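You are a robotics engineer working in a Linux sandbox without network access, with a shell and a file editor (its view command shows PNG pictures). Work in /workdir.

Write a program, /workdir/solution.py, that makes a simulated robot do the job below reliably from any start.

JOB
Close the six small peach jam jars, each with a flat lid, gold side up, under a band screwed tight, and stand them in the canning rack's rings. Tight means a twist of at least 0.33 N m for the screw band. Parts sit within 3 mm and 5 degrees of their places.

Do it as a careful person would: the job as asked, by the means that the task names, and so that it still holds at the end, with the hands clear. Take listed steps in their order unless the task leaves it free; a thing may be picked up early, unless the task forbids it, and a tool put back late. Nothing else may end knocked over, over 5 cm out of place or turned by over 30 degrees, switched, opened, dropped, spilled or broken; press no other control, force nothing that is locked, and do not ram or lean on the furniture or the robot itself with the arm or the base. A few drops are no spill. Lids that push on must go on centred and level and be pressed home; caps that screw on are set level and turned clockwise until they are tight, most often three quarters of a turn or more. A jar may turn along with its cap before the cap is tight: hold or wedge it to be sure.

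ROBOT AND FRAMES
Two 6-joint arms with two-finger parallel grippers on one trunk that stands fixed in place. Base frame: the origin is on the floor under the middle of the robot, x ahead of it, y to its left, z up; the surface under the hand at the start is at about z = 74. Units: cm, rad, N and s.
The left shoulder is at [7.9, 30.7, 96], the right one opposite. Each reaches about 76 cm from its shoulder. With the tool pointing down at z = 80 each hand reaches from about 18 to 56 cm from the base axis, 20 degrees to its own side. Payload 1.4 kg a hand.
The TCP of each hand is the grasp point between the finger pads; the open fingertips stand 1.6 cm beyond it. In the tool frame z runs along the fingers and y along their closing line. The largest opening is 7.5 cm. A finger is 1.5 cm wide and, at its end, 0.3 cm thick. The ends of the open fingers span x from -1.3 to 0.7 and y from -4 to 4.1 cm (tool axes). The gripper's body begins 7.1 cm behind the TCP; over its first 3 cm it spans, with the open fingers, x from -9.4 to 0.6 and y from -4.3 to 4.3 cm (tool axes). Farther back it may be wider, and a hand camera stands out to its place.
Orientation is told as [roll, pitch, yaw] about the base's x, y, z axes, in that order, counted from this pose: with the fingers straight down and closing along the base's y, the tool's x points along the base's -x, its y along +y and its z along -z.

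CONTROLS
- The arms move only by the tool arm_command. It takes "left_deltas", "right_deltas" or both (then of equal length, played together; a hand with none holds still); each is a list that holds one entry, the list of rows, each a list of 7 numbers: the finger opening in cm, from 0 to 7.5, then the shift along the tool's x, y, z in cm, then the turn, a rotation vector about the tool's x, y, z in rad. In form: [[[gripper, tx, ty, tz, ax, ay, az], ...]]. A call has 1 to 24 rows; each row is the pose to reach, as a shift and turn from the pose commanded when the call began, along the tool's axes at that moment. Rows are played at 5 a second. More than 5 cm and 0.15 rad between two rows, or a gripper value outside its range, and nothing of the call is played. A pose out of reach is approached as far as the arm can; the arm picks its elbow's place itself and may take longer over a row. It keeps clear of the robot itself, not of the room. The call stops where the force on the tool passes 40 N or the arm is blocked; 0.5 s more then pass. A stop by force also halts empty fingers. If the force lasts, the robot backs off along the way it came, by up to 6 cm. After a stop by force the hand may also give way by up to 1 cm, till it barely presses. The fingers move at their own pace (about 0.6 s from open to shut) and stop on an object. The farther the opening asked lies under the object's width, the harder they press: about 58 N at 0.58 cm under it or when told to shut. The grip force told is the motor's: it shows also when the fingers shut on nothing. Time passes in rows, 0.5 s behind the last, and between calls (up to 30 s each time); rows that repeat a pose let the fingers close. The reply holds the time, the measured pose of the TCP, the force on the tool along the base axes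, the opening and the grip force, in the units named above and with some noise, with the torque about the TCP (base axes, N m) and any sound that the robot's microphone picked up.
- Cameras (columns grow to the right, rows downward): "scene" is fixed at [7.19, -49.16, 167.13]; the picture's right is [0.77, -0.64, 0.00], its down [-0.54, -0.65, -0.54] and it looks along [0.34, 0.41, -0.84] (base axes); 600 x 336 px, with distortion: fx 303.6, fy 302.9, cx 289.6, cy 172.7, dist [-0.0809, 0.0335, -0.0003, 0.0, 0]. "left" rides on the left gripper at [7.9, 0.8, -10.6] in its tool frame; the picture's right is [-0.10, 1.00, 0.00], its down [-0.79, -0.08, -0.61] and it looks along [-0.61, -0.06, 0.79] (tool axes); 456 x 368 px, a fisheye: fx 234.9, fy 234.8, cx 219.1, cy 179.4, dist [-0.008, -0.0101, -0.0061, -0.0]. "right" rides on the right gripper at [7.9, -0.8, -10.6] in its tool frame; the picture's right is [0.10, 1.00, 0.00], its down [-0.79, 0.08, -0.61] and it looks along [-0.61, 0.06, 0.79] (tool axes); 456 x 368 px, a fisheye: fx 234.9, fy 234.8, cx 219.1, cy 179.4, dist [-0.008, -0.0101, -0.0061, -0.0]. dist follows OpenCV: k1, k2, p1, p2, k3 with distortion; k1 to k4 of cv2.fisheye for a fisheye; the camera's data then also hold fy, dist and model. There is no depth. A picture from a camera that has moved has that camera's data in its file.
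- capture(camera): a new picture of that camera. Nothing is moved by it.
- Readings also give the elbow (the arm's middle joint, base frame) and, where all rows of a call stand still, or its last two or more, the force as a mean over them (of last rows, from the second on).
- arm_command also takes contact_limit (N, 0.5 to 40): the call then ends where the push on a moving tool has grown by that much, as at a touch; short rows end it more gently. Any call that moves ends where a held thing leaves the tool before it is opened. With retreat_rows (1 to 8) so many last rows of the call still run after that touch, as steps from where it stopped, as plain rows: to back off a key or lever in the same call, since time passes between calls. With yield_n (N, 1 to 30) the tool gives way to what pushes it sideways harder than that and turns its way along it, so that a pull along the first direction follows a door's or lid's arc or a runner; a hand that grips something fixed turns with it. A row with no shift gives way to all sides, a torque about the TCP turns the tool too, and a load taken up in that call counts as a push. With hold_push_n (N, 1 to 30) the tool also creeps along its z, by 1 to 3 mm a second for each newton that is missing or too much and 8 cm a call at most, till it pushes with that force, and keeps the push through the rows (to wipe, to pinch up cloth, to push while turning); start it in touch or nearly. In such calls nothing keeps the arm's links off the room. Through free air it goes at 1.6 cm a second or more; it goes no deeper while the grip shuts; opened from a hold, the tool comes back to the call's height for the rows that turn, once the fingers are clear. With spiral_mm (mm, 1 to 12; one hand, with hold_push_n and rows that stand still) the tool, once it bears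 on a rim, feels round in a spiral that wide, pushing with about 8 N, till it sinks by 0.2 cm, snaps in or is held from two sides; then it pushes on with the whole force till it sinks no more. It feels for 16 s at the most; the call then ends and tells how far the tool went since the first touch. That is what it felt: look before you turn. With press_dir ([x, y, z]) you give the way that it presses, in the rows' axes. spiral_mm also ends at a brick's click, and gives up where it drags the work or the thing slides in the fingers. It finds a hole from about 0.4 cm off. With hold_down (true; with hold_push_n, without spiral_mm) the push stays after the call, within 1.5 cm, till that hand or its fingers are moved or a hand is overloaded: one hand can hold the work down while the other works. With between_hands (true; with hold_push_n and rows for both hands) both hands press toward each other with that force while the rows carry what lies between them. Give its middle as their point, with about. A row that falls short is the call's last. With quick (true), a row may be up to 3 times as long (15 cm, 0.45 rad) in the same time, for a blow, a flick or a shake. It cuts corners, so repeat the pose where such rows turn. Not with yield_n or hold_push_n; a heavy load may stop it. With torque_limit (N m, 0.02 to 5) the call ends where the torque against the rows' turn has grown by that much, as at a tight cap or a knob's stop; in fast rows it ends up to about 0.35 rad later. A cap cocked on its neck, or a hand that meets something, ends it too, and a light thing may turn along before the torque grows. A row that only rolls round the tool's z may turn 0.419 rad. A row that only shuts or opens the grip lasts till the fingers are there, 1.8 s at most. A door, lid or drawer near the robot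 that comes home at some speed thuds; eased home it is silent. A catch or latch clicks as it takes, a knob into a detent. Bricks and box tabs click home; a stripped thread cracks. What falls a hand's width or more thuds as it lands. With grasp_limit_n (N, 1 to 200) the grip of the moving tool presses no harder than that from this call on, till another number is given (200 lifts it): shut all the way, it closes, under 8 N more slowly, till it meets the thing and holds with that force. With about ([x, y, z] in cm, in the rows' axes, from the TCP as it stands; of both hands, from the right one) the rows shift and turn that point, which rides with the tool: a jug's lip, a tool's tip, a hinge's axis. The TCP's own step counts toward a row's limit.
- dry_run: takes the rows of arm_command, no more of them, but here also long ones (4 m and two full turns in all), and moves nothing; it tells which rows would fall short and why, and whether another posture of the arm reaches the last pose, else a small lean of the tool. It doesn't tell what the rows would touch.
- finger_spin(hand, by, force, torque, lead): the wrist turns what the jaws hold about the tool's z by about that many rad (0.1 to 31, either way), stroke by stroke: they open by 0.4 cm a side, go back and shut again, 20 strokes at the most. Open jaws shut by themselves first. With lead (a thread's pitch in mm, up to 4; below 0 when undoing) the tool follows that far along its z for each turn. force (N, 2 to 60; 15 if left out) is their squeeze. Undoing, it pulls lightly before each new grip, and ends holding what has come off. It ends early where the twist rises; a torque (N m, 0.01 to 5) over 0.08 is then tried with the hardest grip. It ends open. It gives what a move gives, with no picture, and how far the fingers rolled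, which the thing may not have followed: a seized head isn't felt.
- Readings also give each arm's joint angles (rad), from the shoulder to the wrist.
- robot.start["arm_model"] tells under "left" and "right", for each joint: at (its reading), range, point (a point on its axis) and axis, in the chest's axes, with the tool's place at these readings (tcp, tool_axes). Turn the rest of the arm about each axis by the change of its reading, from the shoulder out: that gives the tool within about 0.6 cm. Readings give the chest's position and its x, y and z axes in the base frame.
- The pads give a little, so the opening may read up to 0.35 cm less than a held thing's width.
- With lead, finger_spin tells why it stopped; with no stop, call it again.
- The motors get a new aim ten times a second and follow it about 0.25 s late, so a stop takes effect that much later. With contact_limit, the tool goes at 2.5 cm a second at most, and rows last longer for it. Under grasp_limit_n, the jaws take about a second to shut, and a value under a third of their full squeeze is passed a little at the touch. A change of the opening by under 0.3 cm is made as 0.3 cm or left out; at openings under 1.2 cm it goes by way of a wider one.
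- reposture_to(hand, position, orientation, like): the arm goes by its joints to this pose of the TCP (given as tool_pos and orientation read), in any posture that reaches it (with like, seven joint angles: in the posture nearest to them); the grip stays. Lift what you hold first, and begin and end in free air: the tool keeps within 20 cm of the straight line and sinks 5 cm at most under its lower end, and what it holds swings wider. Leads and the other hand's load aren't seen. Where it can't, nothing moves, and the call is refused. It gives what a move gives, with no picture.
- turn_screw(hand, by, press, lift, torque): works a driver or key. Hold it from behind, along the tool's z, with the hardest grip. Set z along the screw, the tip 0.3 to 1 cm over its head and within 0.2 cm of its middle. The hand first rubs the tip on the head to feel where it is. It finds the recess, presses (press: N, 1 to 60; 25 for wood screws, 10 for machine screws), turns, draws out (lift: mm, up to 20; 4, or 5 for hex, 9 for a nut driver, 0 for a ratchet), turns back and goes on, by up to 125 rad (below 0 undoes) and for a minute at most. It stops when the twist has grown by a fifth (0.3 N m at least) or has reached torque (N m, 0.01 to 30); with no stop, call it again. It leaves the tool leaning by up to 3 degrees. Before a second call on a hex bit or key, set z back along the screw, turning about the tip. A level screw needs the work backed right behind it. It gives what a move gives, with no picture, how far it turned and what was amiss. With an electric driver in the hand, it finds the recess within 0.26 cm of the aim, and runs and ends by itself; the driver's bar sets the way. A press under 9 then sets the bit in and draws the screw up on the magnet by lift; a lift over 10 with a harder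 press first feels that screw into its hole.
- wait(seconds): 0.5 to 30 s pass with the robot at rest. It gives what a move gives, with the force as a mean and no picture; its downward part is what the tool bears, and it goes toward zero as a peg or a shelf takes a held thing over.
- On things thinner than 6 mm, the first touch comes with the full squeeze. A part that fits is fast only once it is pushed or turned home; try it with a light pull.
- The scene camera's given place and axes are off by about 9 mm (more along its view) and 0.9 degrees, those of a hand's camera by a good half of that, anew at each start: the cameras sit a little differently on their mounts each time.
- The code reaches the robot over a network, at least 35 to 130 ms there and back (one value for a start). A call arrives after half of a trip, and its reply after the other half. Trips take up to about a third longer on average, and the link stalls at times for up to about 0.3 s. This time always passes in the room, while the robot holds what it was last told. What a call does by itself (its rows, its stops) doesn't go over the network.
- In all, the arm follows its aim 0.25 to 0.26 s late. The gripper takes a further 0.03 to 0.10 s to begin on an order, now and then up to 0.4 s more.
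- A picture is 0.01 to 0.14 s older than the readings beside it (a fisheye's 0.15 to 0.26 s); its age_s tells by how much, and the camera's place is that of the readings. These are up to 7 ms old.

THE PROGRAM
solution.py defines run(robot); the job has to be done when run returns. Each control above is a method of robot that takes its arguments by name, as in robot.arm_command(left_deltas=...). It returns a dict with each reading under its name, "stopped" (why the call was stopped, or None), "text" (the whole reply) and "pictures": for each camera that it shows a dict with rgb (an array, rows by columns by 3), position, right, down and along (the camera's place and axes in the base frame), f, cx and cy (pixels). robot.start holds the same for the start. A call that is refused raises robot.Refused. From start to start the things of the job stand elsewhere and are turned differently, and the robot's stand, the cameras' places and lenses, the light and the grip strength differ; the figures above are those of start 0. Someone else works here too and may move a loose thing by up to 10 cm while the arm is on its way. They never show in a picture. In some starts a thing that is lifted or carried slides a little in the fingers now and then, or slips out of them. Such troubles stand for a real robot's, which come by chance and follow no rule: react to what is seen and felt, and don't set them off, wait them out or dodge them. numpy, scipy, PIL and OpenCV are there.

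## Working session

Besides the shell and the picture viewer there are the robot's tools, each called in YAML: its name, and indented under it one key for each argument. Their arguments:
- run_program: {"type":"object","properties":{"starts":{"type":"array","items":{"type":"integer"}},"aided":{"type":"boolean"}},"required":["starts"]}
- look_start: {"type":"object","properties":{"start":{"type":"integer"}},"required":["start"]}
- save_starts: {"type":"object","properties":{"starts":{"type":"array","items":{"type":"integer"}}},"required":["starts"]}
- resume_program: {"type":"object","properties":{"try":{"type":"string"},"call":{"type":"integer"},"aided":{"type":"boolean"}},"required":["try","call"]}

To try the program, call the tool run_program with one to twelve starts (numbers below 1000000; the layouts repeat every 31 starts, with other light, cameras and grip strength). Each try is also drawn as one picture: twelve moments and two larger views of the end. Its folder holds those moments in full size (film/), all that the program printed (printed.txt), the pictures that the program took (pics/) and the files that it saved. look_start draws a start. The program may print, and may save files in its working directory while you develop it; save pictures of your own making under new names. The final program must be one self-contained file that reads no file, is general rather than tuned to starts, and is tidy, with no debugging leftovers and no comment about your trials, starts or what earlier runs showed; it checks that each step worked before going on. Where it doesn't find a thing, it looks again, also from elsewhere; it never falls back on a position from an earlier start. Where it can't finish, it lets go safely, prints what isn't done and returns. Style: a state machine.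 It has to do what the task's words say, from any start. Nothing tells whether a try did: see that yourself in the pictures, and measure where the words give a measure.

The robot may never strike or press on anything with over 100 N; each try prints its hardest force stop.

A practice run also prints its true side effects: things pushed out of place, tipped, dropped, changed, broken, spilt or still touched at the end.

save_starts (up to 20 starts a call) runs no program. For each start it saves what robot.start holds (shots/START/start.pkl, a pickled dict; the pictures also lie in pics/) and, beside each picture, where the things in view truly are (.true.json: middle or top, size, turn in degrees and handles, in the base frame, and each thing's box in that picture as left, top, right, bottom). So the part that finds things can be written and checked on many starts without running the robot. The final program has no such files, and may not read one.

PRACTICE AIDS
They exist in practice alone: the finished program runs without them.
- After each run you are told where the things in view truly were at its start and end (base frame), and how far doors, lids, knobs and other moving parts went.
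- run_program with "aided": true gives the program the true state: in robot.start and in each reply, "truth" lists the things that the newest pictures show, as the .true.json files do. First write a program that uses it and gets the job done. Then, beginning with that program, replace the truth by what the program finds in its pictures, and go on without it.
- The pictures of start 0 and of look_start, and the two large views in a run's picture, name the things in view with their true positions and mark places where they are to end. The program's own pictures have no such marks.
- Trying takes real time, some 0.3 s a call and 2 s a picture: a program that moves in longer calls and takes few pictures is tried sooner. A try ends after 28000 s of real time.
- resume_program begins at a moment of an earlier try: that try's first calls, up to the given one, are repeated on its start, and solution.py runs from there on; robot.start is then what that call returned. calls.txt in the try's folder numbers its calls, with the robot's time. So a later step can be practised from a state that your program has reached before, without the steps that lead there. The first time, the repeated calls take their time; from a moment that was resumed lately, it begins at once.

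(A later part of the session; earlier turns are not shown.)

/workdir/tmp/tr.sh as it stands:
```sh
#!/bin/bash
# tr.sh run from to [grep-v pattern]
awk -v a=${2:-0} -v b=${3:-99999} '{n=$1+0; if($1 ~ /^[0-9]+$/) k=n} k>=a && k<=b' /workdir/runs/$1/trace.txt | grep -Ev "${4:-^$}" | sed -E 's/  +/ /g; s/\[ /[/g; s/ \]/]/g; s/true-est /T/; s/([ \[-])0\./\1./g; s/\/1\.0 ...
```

```bash
cd /workdir; cat dev/e_job.py | head -150; tmp/tr.sh 028_start7 440 926 | head -130
```

```text
import pickle,os,io,re,sys,json,traceback
np.set_printoptions(linewidth=200,suppress=True,precision=2)
CFG=json.load(open('/workdir/dev/cfg.json'))
KEY=re.search(r'start(\d+)',os.getcwd()).group(1)
LOG=[];PICS=[];CHK={}
_print=print; TRACE=open('trace.txt','w')
def print(*a,**k):
    s=' '.join(map(str,a)); _print(s,file=TRACE,flush=True)
    if re.match(r'[a-z_]+:|Not done|All six|calls|Traceback|misfit',s): _print(D.n,s[:150],flush=True)
class Enough(Exception): pass
class D: n=0; M=None; job=None
_call=Link.call
def _c(s,control,**kw):
    if D.n>=CFG.get('max_calls',2500): raise Enough
    D.n+=1; r=_call(s,control,**kw)
    if control!='capture': LOG.append((D.n,control,{k:v for k,v in kw.items()},{k:v for k,v in r.items() if k not in('pictures','truth')}))
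    if r.get('stopped'): print(f'  [{D.n}] stopped:',r['stopped'])
    if r.get('sound'): print(f'  [{D.n}] sound:',r['sound'])
    return r
Link.call=_c
_look=Arm.look
def _l(a):
    p=_look(a); f=sys._getframe(1); PICS.append((D.n,a.name,f.f_code.co_name,p.pose,p.tool,a.width,a.link.reply.get('truth'))); return p
Arm.look=_l
def TR(place,key=''):
    L=[t for t in D.job.left.link.reply.get('truth') or [] if key in t['name'] and 'rack' not in t['name']]
    if not L or D.M is None: return ''
    t=min(L,key=lambda t:gap(apply(D.M,t['centre']),place)); c=apply(D.M,[*t['centre'][:2],t['foot_top_z'][0]])
    return f"true-est {c-place} t{t['tilt']}" if gap(c,place)<12 else ''
_fit=fit_shape
def fit_shape(picture,shape,start,reach=6.0,height=0.1,tilt=1e-4):
    f=_fit(picture,shape,start,reach,height,tilt); who=sys._getframe(1).f_code.co_name
    if who not in('sight_things','<genexpr>'):
        name=[k for k,v in globals().items() if v is shape][0]
        print(f'   {D.n} {who[:8]} {name} d{f.place-start[:3,3]} s{f.support:.2f}/{f.seen:.2f}'+(f' tilt {f.tilt:.3f}' if tilt>1e-3 else ''),TR(f.place,{'LID':'lid','BAND':'band'}.get(name,'jam jar')))
    return f
_jam=find_jam
def find_jam(p,place):
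    r=_jam(p,place); print(f'   {D.n} jam',None if r is None else f"{r-place} {TR(r,'jam jar')}"); return r
_rs=rack_shift
def rack_shift(p,rack,near):
    r=_rs(p,rack,near); print(f'   {D.n} rack_shift',r); return r
_mr=measure_in_ring
def measure_in_ring(scene,arm,jar):
    r=_mr(scene,arm,jar); print(f'   {D.n} OFF',r,TR(scene.ring_at(jar.place),'jam jar')); return r
def FF(a): r=a.link.reply; return f"F{np.array(r[a.name+'_contact_force'])} M{np.array(r[a.name+'_wrist_torque'])} w{a.width}"
def traced(name,note):
    g=globals(); fn=g[name]
    def w(*a,**k):
        r=fn(*a,**k); arm=[x for x in a if isinstance(x,Arm)][0]; print(f'   {D.n} {name}',note(arm,r),FF(arm)); return r
    g[name]=w
_let=let_go
def let_go(arm,height):
    if arm.hold is not None:
        if CFG.get('extra'): arm.look()
        p=held_pose(arm)[:3,3]; ring=D.job.scene.ring_at(p); print(f'   {D.n} release {p}','' if ring is None else f'ring{p-ring}',FF(arm))
    _let(arm,height)
_lift=lift
def lift(scene,arm):
    _lift(scene,arm)
    if CFG.get('extra') and arm.hold.thing.kind in JARS: arm.look()
_desc=Arm.descend
def descend(arm,goal,step):
    r=_desc(arm,goal,step)
    if not r: print(f'   {D.n} TOUCH',sys._getframe(1).f_code.co_name,(inverse(goal)@arm.pose)[:3,3],FF(arm))
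    return r
Arm.descend=descend
for n in ('grasp','lift','lay_lid','press_down','turn_band','twist_band','hover_over'): traced(n,lambda a,r:f"{'' if r is None else r} {held_pose(a)[:3,3] if a.hold else ''}")
traced('grip_jar_body',lambda a,r:'')
class P(pickle.Pickler):
    def persistent_id(s,o): return ('k',KINDS.index(o)) if isinstance(o,Kind) else ('a',("left","right").index(o.name)) if isinstance(o,Arm) else ('c',o.__name__) if isinstance(o,type) and o.__name__ in('Scene','Thing','Hold','Move') else None
    def reducer_override(s,o): return (object.__new__,(type(o),),o.__dict__) if isinstance(o,(Scene,Thing,Hold,Move)) else NotImplemented
class U(pickle.Unpickler):
    def persistent_load(s,p): return KINDS[p[1]] if p[0]=='k' else D.job.arms[p[1]] if p[0]=='a' else globals()[p[1]]
def run(robot):
    path=f'/workdir/cache/{KEY}.pkl'; c=pickle.load(open(path,'rb')) if os.path.exists(path) and (CFG.get('cache') or CFG.get('resume')) else None
    now=dict(robot.start); now.pop('pictures',None)
    class R:
        Refused=robot.Refused; start=c['start'] if c else robot.start
        def __getattr__(s,k): return getattr(robot,k)
    J=D.job=Job(R()); J.left.link.reply.update(now); start=R.start
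    def frames(rack):
        if 'truth' in start:
            t=[t for t in start['truth'] if 'rack' in t['name']][0]; yaw=np.radians(t['yaw']); a=rotvec(rack[:3,:3])[2]; yw=a+((yaw-a+np.pi/2)%np.pi-np.pi/2)
            D.M=rack@inverse(frame(rot([0,0,yw]),[*t['centre'][:2],PLATE]))
    cal=globals()['calibrate_arms']
    def calibrated(scene,arms):
        if c:
            for a in arms: a.chain.offsets,a.chain.base,a.mount,a.hidden=c[a.name]
            rack=c['rack']
        else:
            rack=cal(scene,arms); print('misfit',[(len(a.rack_views),round(a.misfit,2)) for a in arms])
            if not os.path.exists(path): pickle.dump(dict(start=dict(start),rack=rack,**{a.name:(a.chain.offsets,a.chain.base,a.mount,a.hidden) for a in arms}),open(path,'wb'))
        frames(rack); return rack
    globals()['calibrate_arms']=calibrated
    def wrap(name):
        fn=getattr(J,name)
        def w():
            if name!='decide':
                b=io.BytesIO(); P(b).dump((J.scene,J.jar,J.move,J.involved,J.surveyed,J.setbacks,[(a.hold,a.opening,a.load,a.aim,a.chain.offsets,a.chain.base,a.mount) for a in J.arms])); CHK[D.n]=(name,b.getvalue())
                m=J.move; print(f'{D.n} {name.upper()}',f'{m.arm.name} {m.hold.thing.kind.name} {m.hold.thing.place} lean {np.arccos(-m.hold.in_tool[2,2]):.2f} {m.pick} > {m.place} {m.drop}' if isinstance(m,Move) and name in('shift','put_lid','put_band','stand_in_rack') else '',flush=True)
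            if name=='recover' and J.setbacks>CFG.get('max_setbacks',99): raise Enough
            if name in CFG.get('stop',{}):
                CFG['stop'][name]-=1
                if CFG['stop'][name]<0: return None
            t=time.process_time(); r=fn()
            if name=='survey': print('  ',{k.name:len(J.scene.of(k)) for k in KINDS if J.scene.of(k)},'ledge %.1f'%J.scene.ledge)
            if name=='decide' and time.process_time()-t>8: print('   decide took %.0f'%(time.process_time()-t))
            return r
        w.__name__=name; setattr(J,name,w)
    for n in 'calibrate survey decide shift put_lid put_band start_thread regrip_band screw_tight stand_in_rack centre_in_ring check_in_ring recover finish give_up'.split(): wrap(n)
    if CFG.get('resume'):
        tr,D.n=CFG['resume']; name,b=pickle.load(open(f'/workdir/runs/{tr}/log.pkl','rb'))['chk'][D.n]
        J.scene,J.jar,J.move,J.involved,J.surveyed,J.setbacks,A=U(io.BytesIO(b)).load(); J.planner=Planner(J.scene,*J.arms); J.calibrated=True; frames(c['rack'])
        for a,x in zip(J.arms,A): a.hold,a.opening,a.load,a.aim,a.chain.offsets,a.chain.base,a.mount=x; a.hidden=c[a.name][3]
        J.calibrate=getattr(J,CFG.get('state') or name)
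    try: J.run()
    except Enough: pass
    except Exception: _print(traceback.format_exc()[-900:])
    print('calls',D.n,'setbacks',J.setbacks,'cpu %.0f'%time.process_time())
    pickle.dump(dict(log=LOG,pics=PICS,chk=CHK,hidden={a.name:a.hidden for a in J.arms},M=D.M),open('log.pkl','wb'))
 443 locate JAR d[.22 -.23 -.05] s0.77 T[-.1 .08 .05]
 448 last_loo JAR d[.1 .13 .06] s0.95 T[-.2 -.06 -.01]
 455 grasp [53.45 19.19 74.01] F[1.6 -.7 1.3] M[.05 .09 -.01] w6.56
 457 lift [53.2 19.27 75.66] F[-.9 . -4.3] M[-.03 .02 -.01] w6.56
 466 release [24.16 -15.78 74.17] F[-.3 .6 2.5] M[-.13 -.01 .] w6.56
468 PUT_LID right lid [36.95 -16.09 75.8] lean .15 .25 > [24.16 -15.78 83.65] .0
 472 locate LID d[.09 .05 -.09] s0.87 T[-.08 -.17 .09]
 475 last_loo LID d[.12 -.27 .12] s0.87 T[-.21 .1 -.04]
 479 grasp [37.15 -16.29 75.84] F[-.3 .3 .7] M[-.01 -.02 .01] w6.56
 480 lift [36.93 -16.46 77.82] F[.3 -1. -1.2] M[.02 . -.01] w6.56
 481 check_ho LID d[-.02 .03 .03] s0.69 T[-.26 -.02 -.16] t1
 483 locate JAR d[-.12 .28 .01] s0.72 T[.03 -.15 -.01]
 483 check_ho LID d[-.02 -.02 -.02] s0.81 T[-.06 -.12 -.09]
 485 hover_over [24.07 -15.47 84.72] F[-.9 -1. .9] M[-.01 .02 -.03] w6.56
 486 jam [-.03 .04 .] T[.06 -.19 -.01]
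 489 release [24.04 -15.56 84.] F[-.3 .1 .] M[-.03 .03 .03] w6.56
 491 lay_lid F[-.6 .6 -1.6] M[.02 -.04 -.02] w7.45
 493 locate LID d[-.07 .05 -.1] s0.96 T[-. -.2 .05]
493 SHIFT left band [22.56 32.72 74.] lean .45 -.8 > [36.25 29.21 74.] .0
 496 locate BAND d[-.04 -.02 -.08] s0.89 T[.1 -.16 .08]
 499 last_loo BAND d[.04 -.01 .] s0.89 T[.06 -.15 .08]
 504 grasp [22.64 32.8 73.92] F[.5 . -.4] M[. .02 -.04] w7.17
 505 lift [23.46 32.71 76.37] F[-.4 .6 -1.1] M[.01 -.04 -.01] w7.17
 506 check_ho BAND d[-.14 .02 .1] s0.78/0.93 T[.07 -.02 -.07]
 515 release [36.33 29.16 73.97] F[.2 1.1 1.4] M[-.04 -.02 -.01] w7.17
517 SHIFT right band [36.33 29.16 74.] lean .75 -.25 > [30.25 -46.79 74.] -.5
 521 locate BAND d[.15 .15 -.13] s0.93 T[-.15 -.13 .13]
 527 last_loo BAND d[.27 -.29 .14] s0.89 T[-.43 .17 -.01]
 532 grasp [36.81 28.97 74.01] F[-1. -1.2 -.3] M[.01 -.04 .01] w7.14
 533 lift [36.67 28.79 75.47] F[.1 -.1 -.3] M[. .02 -.02] w7.14
 534 check_ho BAND d[-.1 -.08 .03] s0.85/0.76 T[-.28 .14 -.14] t1
 542 release [30.45 -47.08 74.32] F[-2.1 2.5 6.7] M[-.02 -.02 .02] w7.11
544 PUT_BAND right band [30.45 -47.08 74.] lean .00 .0 > [23.97 -15.45 83.31] .9
 546 locate BAND d[-.24 .01 .16] s0.84 T[-.06 .23 -.16]
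 548 last_loo BAND d[.01 -.03 .25] s0.95 T[-.07 .26 -.41]
 554 grasp [30.19 -47.14 74.41] F[-.5 .8 -.3] M[. .01 .03] w7.17
 555 lift [30.08 -47.02 76.72] F[.2 -.3 -.9] M[-.03 -.02 .] w7.17
 556 check_ho BAND d[.05 -.02 .13] s0.88/0.92 T[-.03 .19 -.54]
 558 locate LID_ON_JAR d[-.14 -.07 -.05] s0.87 T[.24 -.13 .05]
 558 check_ho BAND d[-.01 -.01 .02] s0.81/0.92 T[.07 -.09 -.14]
 563 hover_over [23.84 -15.53 84.34] F[-.1 -.5 -.4] M[-.01 -.03 -.01] w7.14
 567 press_down 83.32 [23.82 -15.48 83.33] F[.8 -1. 10.2] M[.07 .19 .02] w7.14
 569 release [23.92 -15.55 83.38] F[.5 .8 3.4] M[.03 .07 -.02] w7.14
571 SHIFT right jar with a loose band [23.83 -15.52 73.95] lean .30 .0 > [24.25 -18.79 74.] .0
 573 locate LOOSE_ON_JAR d[.15 .08 .08] s0.89 T[-.11 -.1 -.08]
 575 last_loo LOOSE_ON_JAR d[.01 -.06 .1] s0.94 T[-.12 -.04 -.18]
 580 grasp [24.01 -15.54 74.18] F[.6 .2 .2] M[-.14 -.02 .] w7.11
 582 lift [24.82 -14.66 77.15] F[-.4 .5 .6] M[. . .02] w7.11
 586 TOUCH lower [-.34 . -.48] F[-.4 -1.7 7.8] M[.15 .02 .01] w7.11
 588 release [24.59 -18.55 75.17] F[. -1.5 11.2] M[.3 .02 .01] w7.11
590 REGRIP_BAND 
 592 locate LOOSE_ON_JAR d[-.24 .93 -.] s0.15 T[-1.39 1.37 .]
 594 locate LOOSE_ON_JAR d[-.3 .98 .01] s0.16 T[-1.32 1.32 -.01]
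 596 locate LOOSE_ON_JAR d[.44 -.26 -.01] s0.20 T[-2.07 2.56 .01]
regrip_band: the jar with a loose band is not where it was
596 RECOVER 
599 SURVEY 
 {'open jar': 3, 'jar with a lid': 1, 'closed jar': 2, 'lid': 3, 'band': 4} ledge 18.1
631 SHIFT right band [24.86 -37.12 74.] lean .30 .0 > [30.25 -46.79 74.] .0
 633 locate BAND d[-.07 -.01 .02] s0.88 T[.03 -.02 -.02]
 635 last_loo BAND d[.07 -.17 .16] s0.88 T[-.03 .15 -.18]
 641 grasp [24.85 -37.33 74.18] F[-.6 .3 .6] M[-.03 -.01 -.02] w7.24
 642 lift [24.81 -37.27 76.52] F[.1 -.2 -.3] M[-.01 .03 .02] w7.24
 643 check_ho BAND d[.07 .01 .17] s0.88/0.89 T[-.03 .08 -.29]
 651 release [30.29 -46.8 74.4] F[1. -.7 3.8] M[.06 .04 -.01] w7.24
653 PUT_BAND right band [30.29 -46.8 74.] lean .00 .0 > [23.93 -14.8 83.3] .9
 655 locate BAND d[.09 .06 .2] s0.84 T[-.23 .2 -.2]
 658 last_loo BAND d[-.17 -.12 .21] s0.94 T[-.06 .33 -.41]
 663 grasp [30.18 -46.9 74.41] F[-.9 -.8 .] M[.01 . -.01] w7.24
 664 lift [30.08 -46.7 76.73] F[.2 -.2 -.2] M[.03 . .] w7.24
 665 check_ho BAND d[.03 .01 .1] s0.87/0.90 T[-.02 .17 -.54]
 667 locate LID_ON_JAR d[-.22 -.4 -.05] s0.63 T[-.75 -1.05 .05]
 667 check_ho BAND d[-. -.02 .] s0.82/0.90 T[.05 -. -.15]
 674 hover_over [23.7 -15.26 84.37] F[.4 -.1 -.5] M[.02 -.01 -.02] w7.24
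 677 TOUCH seat_band [.06 -.02 -.61] F[1.1 .7 11.3] M[.07 .36 .] w7.24
 678 press_down 83.71 [23.64 -15.2 83.71] F[. .3 16.1] M[.01 .37 -.02] w7.24
 683 locate LID_ON_JAR d[-.26 -.05 -.08] s0.69 T[-.49 -1. .08]
 683 check_ho BAND d[-.01 .05 -.04] s0.83/0.90 T[.07 -.12 -.15] t2
 686 hover_over [23.49 -15.27 84.25] F[.2 .3 -.7] M[-.03 -.02 -.02] w7.24
 689 TOUCH seat_band [.05 .05 -.51] F[.9 -.4 7.1] M[.02 .28 .04] w7.24
 690 press_down 83.64 [23.33 -15.29 83.65] F[.2 -.3 15.8] M[.01 .44 -.02] w7.24
 695 locate LID_ON_JAR d[-.22 -.07 -.06] s0.69 T[-.27 -.93 .06]
 695 check_ho BAND d[. .03 -.05] s0.80/0.91 T[.16 -.2 -.03] t1
 698 hover_over [23.24 -15.33 84.2] F[.5 .6 .2] M[-.03 -.01 .02] w7.24
 701 TOUCH seat_band [-.08 -.02 -.4] F[.6 -.2 6.6] M[.02 .22 -.02] w7.24
 702 press_down 83.60 [23.2 -15.23 83.6] F[.8 .9 13.2] M[-.06 .39 .02] w7.24
put_band: the band does not go over the lid
705 RECOVER 
 715 release [30.23 -46.88 74.42] F[-1.4 .1 1.7] M[-.03 -.02 .] w7.24
718 SURVEY 
 {'open jar': 3, 'jar with a lid': 1, 'closed jar': 2, 'lid': 3, 'band': 4} ledge 18.1
750 SHIFT right jar with a lid [23.16 -15.14 74.] lean .30 -.5 > [24.25 -17.79 74.] -.5
 752 locate LID_ON_JAR d[.08 -.31 -.05] s0.82 T[-.27 -.81 .05]
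 754 last_loo LID_ON_JAR d[.24 . .03] s0.72 T[-.51 -.81 .01]
 756 TOUCH reach_round [-1.13 .04 -3.83] F[-2.2 -.2 6.9] M[-.26 .02 -.06] w7.51
 760 last_loo LID_ON_JAR d[-. .07 -.06] s0.70 T[-.51 -.88 .07]
 762 TOUCH reach_round [-1.22 -.03 -3.88] F[-1.2 .7 6.1] M[-.23 -.02 -.08] w7.51
 766 last_loo LID_ON_JAR d[.01 .04 -.] s0.51 T[-.52 -.92 .07]
 766 jam [.15 -.58 .] T[-.67 -.3 .07]
 773 grasp [23.66 -16.11 73.93] F[-1.2 -1.9 1.5] M[.09 -.03 -.01] w6.6
 775 lift [23.64 -15.95 76.18] F[.6 -.3 -4.8] M[-.01 .01 -.02] w6.6
 783 release [24.15 -17.83 73.96] F[1.2 . 3.7] M[.14 .02 .02] w6.6
785 PUT_BAND right band [30.3 -46.73 74.] lean .00 .25 > [24.15 -17.83 83.3] 1.1
 787 locate BAND d[.1 -.17 .14] s0.86 T[-.14 .26 -.14]
 790 last_loo BAND d[-.11 -.07 .26] s0.97 T[-.03 .33 -.4]
 795 grasp [30.27 -46.99 74.4] F[.4 .9 .5] M[. .03 .02] w7.14
 796 lift [30.26 -46.96 76.71] F[. -.1 -.4] M[.01 -.01 .02] w7.14
 797 check_ho BAND d[-.02 .03 .09] s0.92/0.90 T[-.07 .28 -.52]
 799 locate LID_ON_JAR d[-.9 .07 .] s0.89 T[.22 -.1 -.]
 799 check_ho BAND d[-. -. .] s0.87/0.90 T[.06 -.06 -.17] t1
 803 hover_over [23.21 -17.78 84.32] F[-.5 .3 -.1] M[.02 .01 .02] w7.14
 807 press_down 83.32 [23.32 -17.69 83.33] F[.1 .7 8.9] M[-.05 .05 .02] w7.14
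 809 release [23.37 -17.74 83.37] F[.1 1.1 1.4] M[-.05 -.01 .03] w7.14
811 SHIFT right jar with a loose band [23.25 -17.76 74.] lean .30 .0 > [24.25 -14.79 74.] -.25
 813 locate LOOSE_ON_JAR d[.12 .25 .01] s0.87 T[-.01 -.25 -.01]
 815 last_loo LOOSE_ON_JAR d[.08 -.13 .14] s0.90 T[-.09 -.12 -.15]
 820 grasp [23.46 -17.65 74.15] F[.9 -.6 -.3] M[-.02 . -.02] w7.21
 822 lift [24.32 -17.05 77.11] F[-1.2 -.7 -.9] M[.01 -.02 .] w7.21
 825 TOUCH lower [-.75 -.05 -.41] F[-1.1 -1.9 7.5] M[-.24 -.03 .] w7.21
 828 TOUCH lower [-.67 -.03 -.41] F[-.3 .3 13.5] M[-.49 -.15 -.04] w7.21
 831 TOUCH lower [-.68 -.03 -.31] F[-1.6 -.3 21.8] M[-.67 -.16 -.03] w7.21
 834 TOUCH lower [-.53 .06 -.22] F[.4 -.8 22.7] M[-.76 -.3 .03] w7.21
 836 release [24.78 -14.57 74.88] F[.2 -1.1 22.5] M[-.77 -.26 .01] w7.21
838 REGRIP_BAND 
 840 locate LOOSE_ON_JAR d[.38 -.44 -.03] s0.17 T[-2.59 -3.34 .03]
 842 locate LOOSE_ON_JAR d[.56 .14 .01] s0.20 T[-2.77 -3.93 -.01]
 844 locate LOOSE_ON_JAR d[-.34 .16 .03] s0.12 T[-1.87 -3.95 -.03]
regrip_band: the jar with a loose band is not where it was
844 RECOVER 
847 SURVEY 
```

```bash
cd /workdir; tmp/tr.sh 028_start18 325 600 | head -75; cat src/d_things.py
```

```text
 325 locate LID d[-.03 -.05 -.1] s0.95 T[-.03 -.06 .05]
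325 PUT_BAND right band [23.6 -16.31 74.] lean .30 -1.1 > [24.07 -5.79 83.33] .0
 327 locate BAND d[-. -.24 .02] s0.81 T[-.06 .11 -.02]
 329 last_loo BAND d[.04 .02 .13] s0.90 T[-.1 .09 -.15]
 334 grasp [23.64 -16.52 74.15] F[-.2 -.6 1.6] M[-.03 .02 .01] w7.19
 335 lift [23.81 -16.49 76.3] F[-.8 -.1 .1] M[.04 .03 .01] w7.19
 336 check_ho BAND d[-.03 .03 .04] s0.91/0.93 T[-.14 .16 -.29]
 338 locate LID_ON_JAR d[.02 -.08 -.06] s0.93 T[-.04 .02 .06]
 338 check_ho BAND d[.01 .02 -.01] s0.82/0.93 T[-.23 -.35 -2.3] t26
 343 hover_over [24.13 -5.81 84.31] F[-.3 .5 .5] M[.02 .04 -.05] w7.19
 347 press_down 83.21 [24.07 -5.86 83.21] F[.6 2.4 10.4] M[-.16 -.1 .01] w7.19
 349 release [23.98 -6. 83.31] F[1. 2.4 4.6] M[-.05 -.11 .06] w7.19
351 REGRIP_BAND 
 353 locate LOOSE_ON_JAR d[-.32 .08 .1] s0.80 T[.08 -.05 -.1]
 356 last_loo LOOSE_ON_JAR d[.1 -.04 .09] s0.86 T[-.03 -.01 -.19]
 362 grasp [23.83 -5.83 74.19] F[-.3 -.3 -.3] M[.05 .11 .01] w7.17
 363 press_down 74.12 [23.74 -5.72 74.12] F[.9 -.5 8.1] M[.06 .26 .02] w7.17
363 START_THREAD 
 365 turn_band [23.81 -5.74 74.22] F[1.5 2.8 -.5] M[-.02 .07 .03] w7.17
 367 lift [23.98 -5.67 77.14] F[.9 -.3 -.9] M[. .02 .] w7.17
start_thread: the band has not taken the jar's thread
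367 RECOVER 
 373 TOUCH lower [-.1 .02 -.61] F[1.5 1. 4.3] M[-.1 .12 .] w7.17
 375 release [23.97 -5.63 74.76] F[-.8 .8 7.9] M[-.11 -.11 -.01] w7.17
379 SURVEY 
 {'open jar': 4, 'jar with a loose band': 1, 'closed jar': 1, 'lid': 4, 'band': 4} ledge 18.5
443 SHIFT right jar with a loose band [23.64 -5.7 74.] lean .30 -.25 > [26. -4.25 74.] .25
 445 locate LOOSE_ON_JAR d[-.22 -.22 -.06] s0.46 T[.22 -.12 .06]
 447 locate LOOSE_ON_JAR d[-.55 -.31 .01] s0.41 T[.54 -.03 -.01]
 449 locate LOOSE_ON_JAR d[.21 -.87 -.] s0.36 T[-.21 .53 .]
shift: the jar with a loose band is not where it was
449 RECOVER 
452 SURVEY 
 {'open jar': 4, 'jar with a loose band': 1, 'closed jar': 1, 'lid': 4, 'band': 4} ledge 18.5
516 SHIFT right jar with a loose band [23.75 -5.53 74.] lean .30 -.25 > [26. -4.25 74.] .25
 518 locate LOOSE_ON_JAR d[-.31 -.34 -.05] s0.43 T[.19 -.17 .05]
 520 locate LOOSE_ON_JAR d[-.13 -.9 -.04] s0.38 T[.01 .39 .04]
 522 locate LOOSE_ON_JAR d[-.01 -.99 .01] s0.42 T[-.11 .48 -.01]
shift: the jar with a loose band is not where it was
522 RECOVER 
525 SURVEY 
 {'open jar': 4, 'jar with a loose band': 1, 'closed jar': 1, 'lid': 4, 'band': 4} ledge 18.5
589 SHIFT right jar with a loose band [23.74 -5.56 74.] lean .30 -.25 > [26. -4.25 74.] -.25
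 591 locate LOOSE_ON_JAR d[-.35 -.35 -.06] s0.52 T[.25 -.13 .06]
 593 locate LOOSE_ON_JAR d[-.21 -.81 -.04] s0.38 T[.11 .33 .04]
 595 locate LOOSE_ON_JAR d[.13 -.99 .01] s0.44 T[-.23 .51 -.01]
shift: the jar with a loose band is not where it was
595 RECOVER 
598 SURVEY 
 {'open jar': 4, 'jar with a loose band': 1, 'closed jar': 1, 'lid': 4, 'band': 4} ledge 18.5
# ---------------------------------------------------------------- finding the things

BOARD, POST = TABLE + 1.0, TABLE + 1.8      # the tops of the lids' board and of its posts
LEDGE, LEDGE_LEVELS = 16.5, (80.0, 86.5)    # the plate that bears the arms may reach over the table
CENTRED = 0.17                              # a jar this near its ring's middle is left alone
CELL = 0.4
AREA = np.stack(np.meshgrid(np.arange(10, 90, CELL), np.arange(-68, 86, CELL), [0.0], indexing="ij"), -1)[:, :, 0]


def jam_paint(picture):
    return ramp(picture.colour, 0.25, 0.45) * ramp(picture.redness, 0.36, 0.44)


def gold_paint(picture):
    return ramp(picture.colour, 0.24, 0.38) * ramp(picture.redness, 0.44, 0.38)


def brass_paint(picture):
    return ramp(picture.colour, 0.07, 0.2) * ramp(picture.redness, 0.5, 0.42)


@dataclass(eq=False)
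class Kind:
    """How a sort of thing looks and how it is held."""
    name: str
    shape: Shape
    paint: object       # marks the pixels that have its colour
    painted: tuple      # the radii between which its top has that colour
    feet: tuple         # the levels on which it may stand
    radius: float
    height: float
    tip: float          # the fingertips' height over its foot when it is gripped
    hover: float        # the hand waits this far above that for a last look
    squeeze: float
    weight: float


OPEN_JAR = Kind("open jar", JAR, jam_paint, (0, 2.6), (TABLE,), 3.35, JAR_HEIGHT, 5.9, 5.2, 200, 4.2)
LIDDED_JAR = Kind("jar with a lid", LID_ON_JAR, gold_paint, (0, 3.1), (TABLE,), 3.35, 10.0, 5.9, 5.4, 200, 4.2)
BANDED_JAR = Kind("jar with a loose band", LOOSE_ON_JAR, gold_paint, (0, 3.3), (), 3.62, 10.9, 8.9, 2.6, 200, 4.3)
CLOSED_JAR = Kind("closed jar", BAND_ON_JAR, gold_paint, (0, 3.3), (TABLE, RACK_FLOOR), 3.62, 10.2, 7.4, 3.4, 200, 4.3)
FLAT_LID = Kind("lid", LID, gold_paint, (0, 3.1), (POST, TABLE), 3.35, 0.4, -0.1, 1.6, 12, 0.0)
SCREW_BAND = Kind("band", BAND, brass_paint, (2.9, 3.6), (TABLE,), 3.62, BAND_HEIGHT, 0.35, 1.8, 40, 0.0)
JARS = (OPEN_JAR, LIDDED_JAR, BANDED_JAR, CLOSED_JAR)
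KINDS = (*JARS, FLAT_LID, SCREW_BAND)


@dataclass(eq=False)
class Thing:
    kind: Kind
    place: np.ndarray       # the middle of its foot
    off: np.ndarray = None  # how far it was seen to stand from the middle of its ring
    troubles: int = 0

    @property
    def top(self):
        return self.place + [0, 0, self.kind.height]

    @property
    def centred(self):
        return self.off is not None and np.hypot(*self.off[:2]) < CENTRED


def suggestions(picture, kind, foot):
    """The places where the picture's colours suggest a thing of this kind."""
    level = foot + kind.shape.outline[-1][0, 2]
    points = AREA + [0, 0, level]
    pixels = picture.project(points)
    near = np.linalg.norm(points - picture.pose[:3, 3], axis=-1) < 2.5 * (picture.pose[2, 3] - level)
    paint = (picture.sample(kind.paint(picture), pixels) - 0.5) * (picture.sees(pixels) & near)
    radius = np.hypot(*np.mgrid[-13:14, -13:14]) * CELL
    low, high = kind.painted
    own = (radius >= low) & (radius <= high)
    others = [zone / zone.sum() for zone in (abs(radius - high - 1.15) < 0.45, radius < low - 1.3) if zone.any()]
    score = cv2.filter2D(paint.astype(np.float32), -1, (own / own.sum() - np.mean(others, axis=0)).astype(np.float32))
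    return AREA[(score > 0.35) & (score >= cv2.dilate(score, np.ones((9, 9), np.uint8)))] + [0, 0, foot]


def paint_share(picture, kind, place):
    """How much of the thing's top has its colour, or None if it is not in view."""
    pixels = picture.project(place + circle(kind.painted[1] - 0.4, kind.shape.outline[-1][0, 2], 24))
    seen = picture.sees(pixels)
    return picture.sample(kind.paint(picture), pixels)[seen].mean() if seen.mean() > 0.6 else None


def find_jam(picture, place):
    """A jar's place, mended sideways by the jam that shows through its glass; None if it is not about there."""
    side = np.cross([0, 0, 1], picture.pose[:3, 3] - place)
    side /= np.linalg.norm(side)
    steps, shifts = np.arange(-6.0, 6.01, 0.05), np.arange(-1.5, 1.51, 0.05)
    jam = ramp(picture.colour, 0.12, 0.32) * ramp(picture.redness, 0.34, 0.42) * ramp(picture.redness, 0.8, 0.65)
    across = place + steps[:, None, None] * side + np.outer(np.arange(3.0, 6.1, 0.5), [0, 0, 1])
    profile = picture.sample(jam, picture.project(across)).mean(axis=1)
    beyond = np.abs(steps - shifts[:, None]) - 3.1
    flanks = -beyond * np.exp(-(beyond / 0.8) ** 2)
    match = flanks @ profile / np.maximum(flanks, 0).sum(axis=1)
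    return place + side * shifts[np.argmax(match)] if match.max() > 0.4 else None


def sight_things(picture):
    """What a picture may show: each a kind, a level, a place and a merit."""
    for kind in KINDS:
        for foot in kind.feet:
            for place in suggestions(picture, kind, foot):
                fit = fit_shape(picture, kind.shape, upright(place), reach=5.0, height=0.02)
                if fit.support > 0.55 and fit.seen > 0.6:
                    nearness = 30 / np.linalg.norm(fit.place - picture.pose[:3, 3])
                    yield kind, foot, fit.place, (fit.support - 0.53) * fit.seen * nearness ** 2


def find_things(pictures, sightings):
    """The things on which the pictures agree, the surest first."""
    claims = []
    for kind, foot, place, _ in sightings:
        places, merits = zip(*[(p, m) for k, f, p, m in sightings if k is kind and f == foot and gap(p, place) < 1.2])
        claims.append((sum(merits), Thing(kind, np.r_[np.average(places, axis=0, weights=merits)[:2], foot])))
    things = []
    for merit, thing in sorted(claims, key=lambda claim: -claim[0]):
        if merit < 0.1 or any(gap(thing.place, other.place) < 5.5 for other in things):
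            continue
        if thing.kind in JARS:
            shares = [paint_share(p, thing.kind, thing.place) for p in pictures if gap(p.pose[:3, 3], thing.place) < 42]
            shares = [share for share in shares if share is not None]
            if not shares or np.mean(np.array(shares) > 0.5) < 0.6:
                continue
        things.append(thing)
    return things


def rack_holes(picture):
    found = find_holes(picture)
    return np.empty((0, 3)) if found is None else picture.on_plane(found[0], PLATE)


def hole_errors(rack, places):
    """How far each place lies from the nearest hole of a rack at this pose."""
    cells = apply(inverse(rack), places)[:, :2] / HOLE_PITCH + (HOLE_COUNT - 1) / 2
    return (cells - np.clip(np.round(cells), 0, HOLE_COUNT - 1)) * HOLE_PITCH @ rack[:3, :2].T


def is_astray(rack, holes):
    return len(holes) > 0 and np.mean(np.linalg.norm(hole_errors(rack, holes), axis=1) > 0.7) > 0.15


def rack_shift(picture, rack, near):
    """How far the holes round a place appear from where they belong, or None if too few of them show."""
    places = dark_spots(picture)[1]
    errors = hole_errors(rack, places[np.linalg.norm(places - near, axis=1) < 13.0])
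    errors = errors[np.linalg.norm(errors, axis=1) < 0.7]
    if len(errors) < 5:
        return None
    agreeing = errors[np.linalg.norm(errors - np.median(errors, axis=0), axis=1) < 0.2]
    return agreeing.mean(axis=0) if len(agreeing) >= max(5, 0.6 * len(errors)) else None


def find_rack(views):
    """The rack's pose from the holes seen in several views, or None."""
    holes = max(views, key=len)
    distances, nearest = cKDTree(holes).query(holes, 3)
    steps = (holes[nearest[:, 1:]] - holes[:, None])[distances[:, 1:] < 1.2 * HOLE_PITCH]
    R = rot([0, 0, np.angle(np.exp(4j * np.arctan2(steps[:, 1], steps[:, 0])).mean()) / 4])
    phase = np.angle(np.exp(2j * np.pi * (holes @ R)[:, :2] / HOLE_PITCH).mean(axis=0))
    grid = frame(R, R @ [*phase * HOLE_PITCH / (2 * np.pi), PLATE])
    rack = rack_in_grid(apply(inverse(grid), np.vstack(views)))
    return None if rack is None else grid @ rack


def find_ledge(picture):
    """How far forward the dark plate under the arms reaches, from a picture taken above its edge."""
    xs, ys = np.arange(12.0, 21.0, 0.1), picture.pose[1, 3] + np.arange(-16.0, 16.0)
    reaches = []
    for z in LEDGE_LEVELS:
        pixels = picture.project(np.stack(np.meshgrid(xs, ys, [z]), -1)[:, :, 0])
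        seen = picture.sees(pixels)
        bright = np.log(picture.sample(picture.bright, pixels) + 0.05)
        step = ((bright[:, 4:] - bright[:, :-4]) * (seen[:, 4:] & seen[:, :-4])).sum(axis=0)
        reaches.append(xs[2 + np.argmax(step)])
    return float(np.clip(min(reaches), LEDGE - 2, LEDGE + 2))
```

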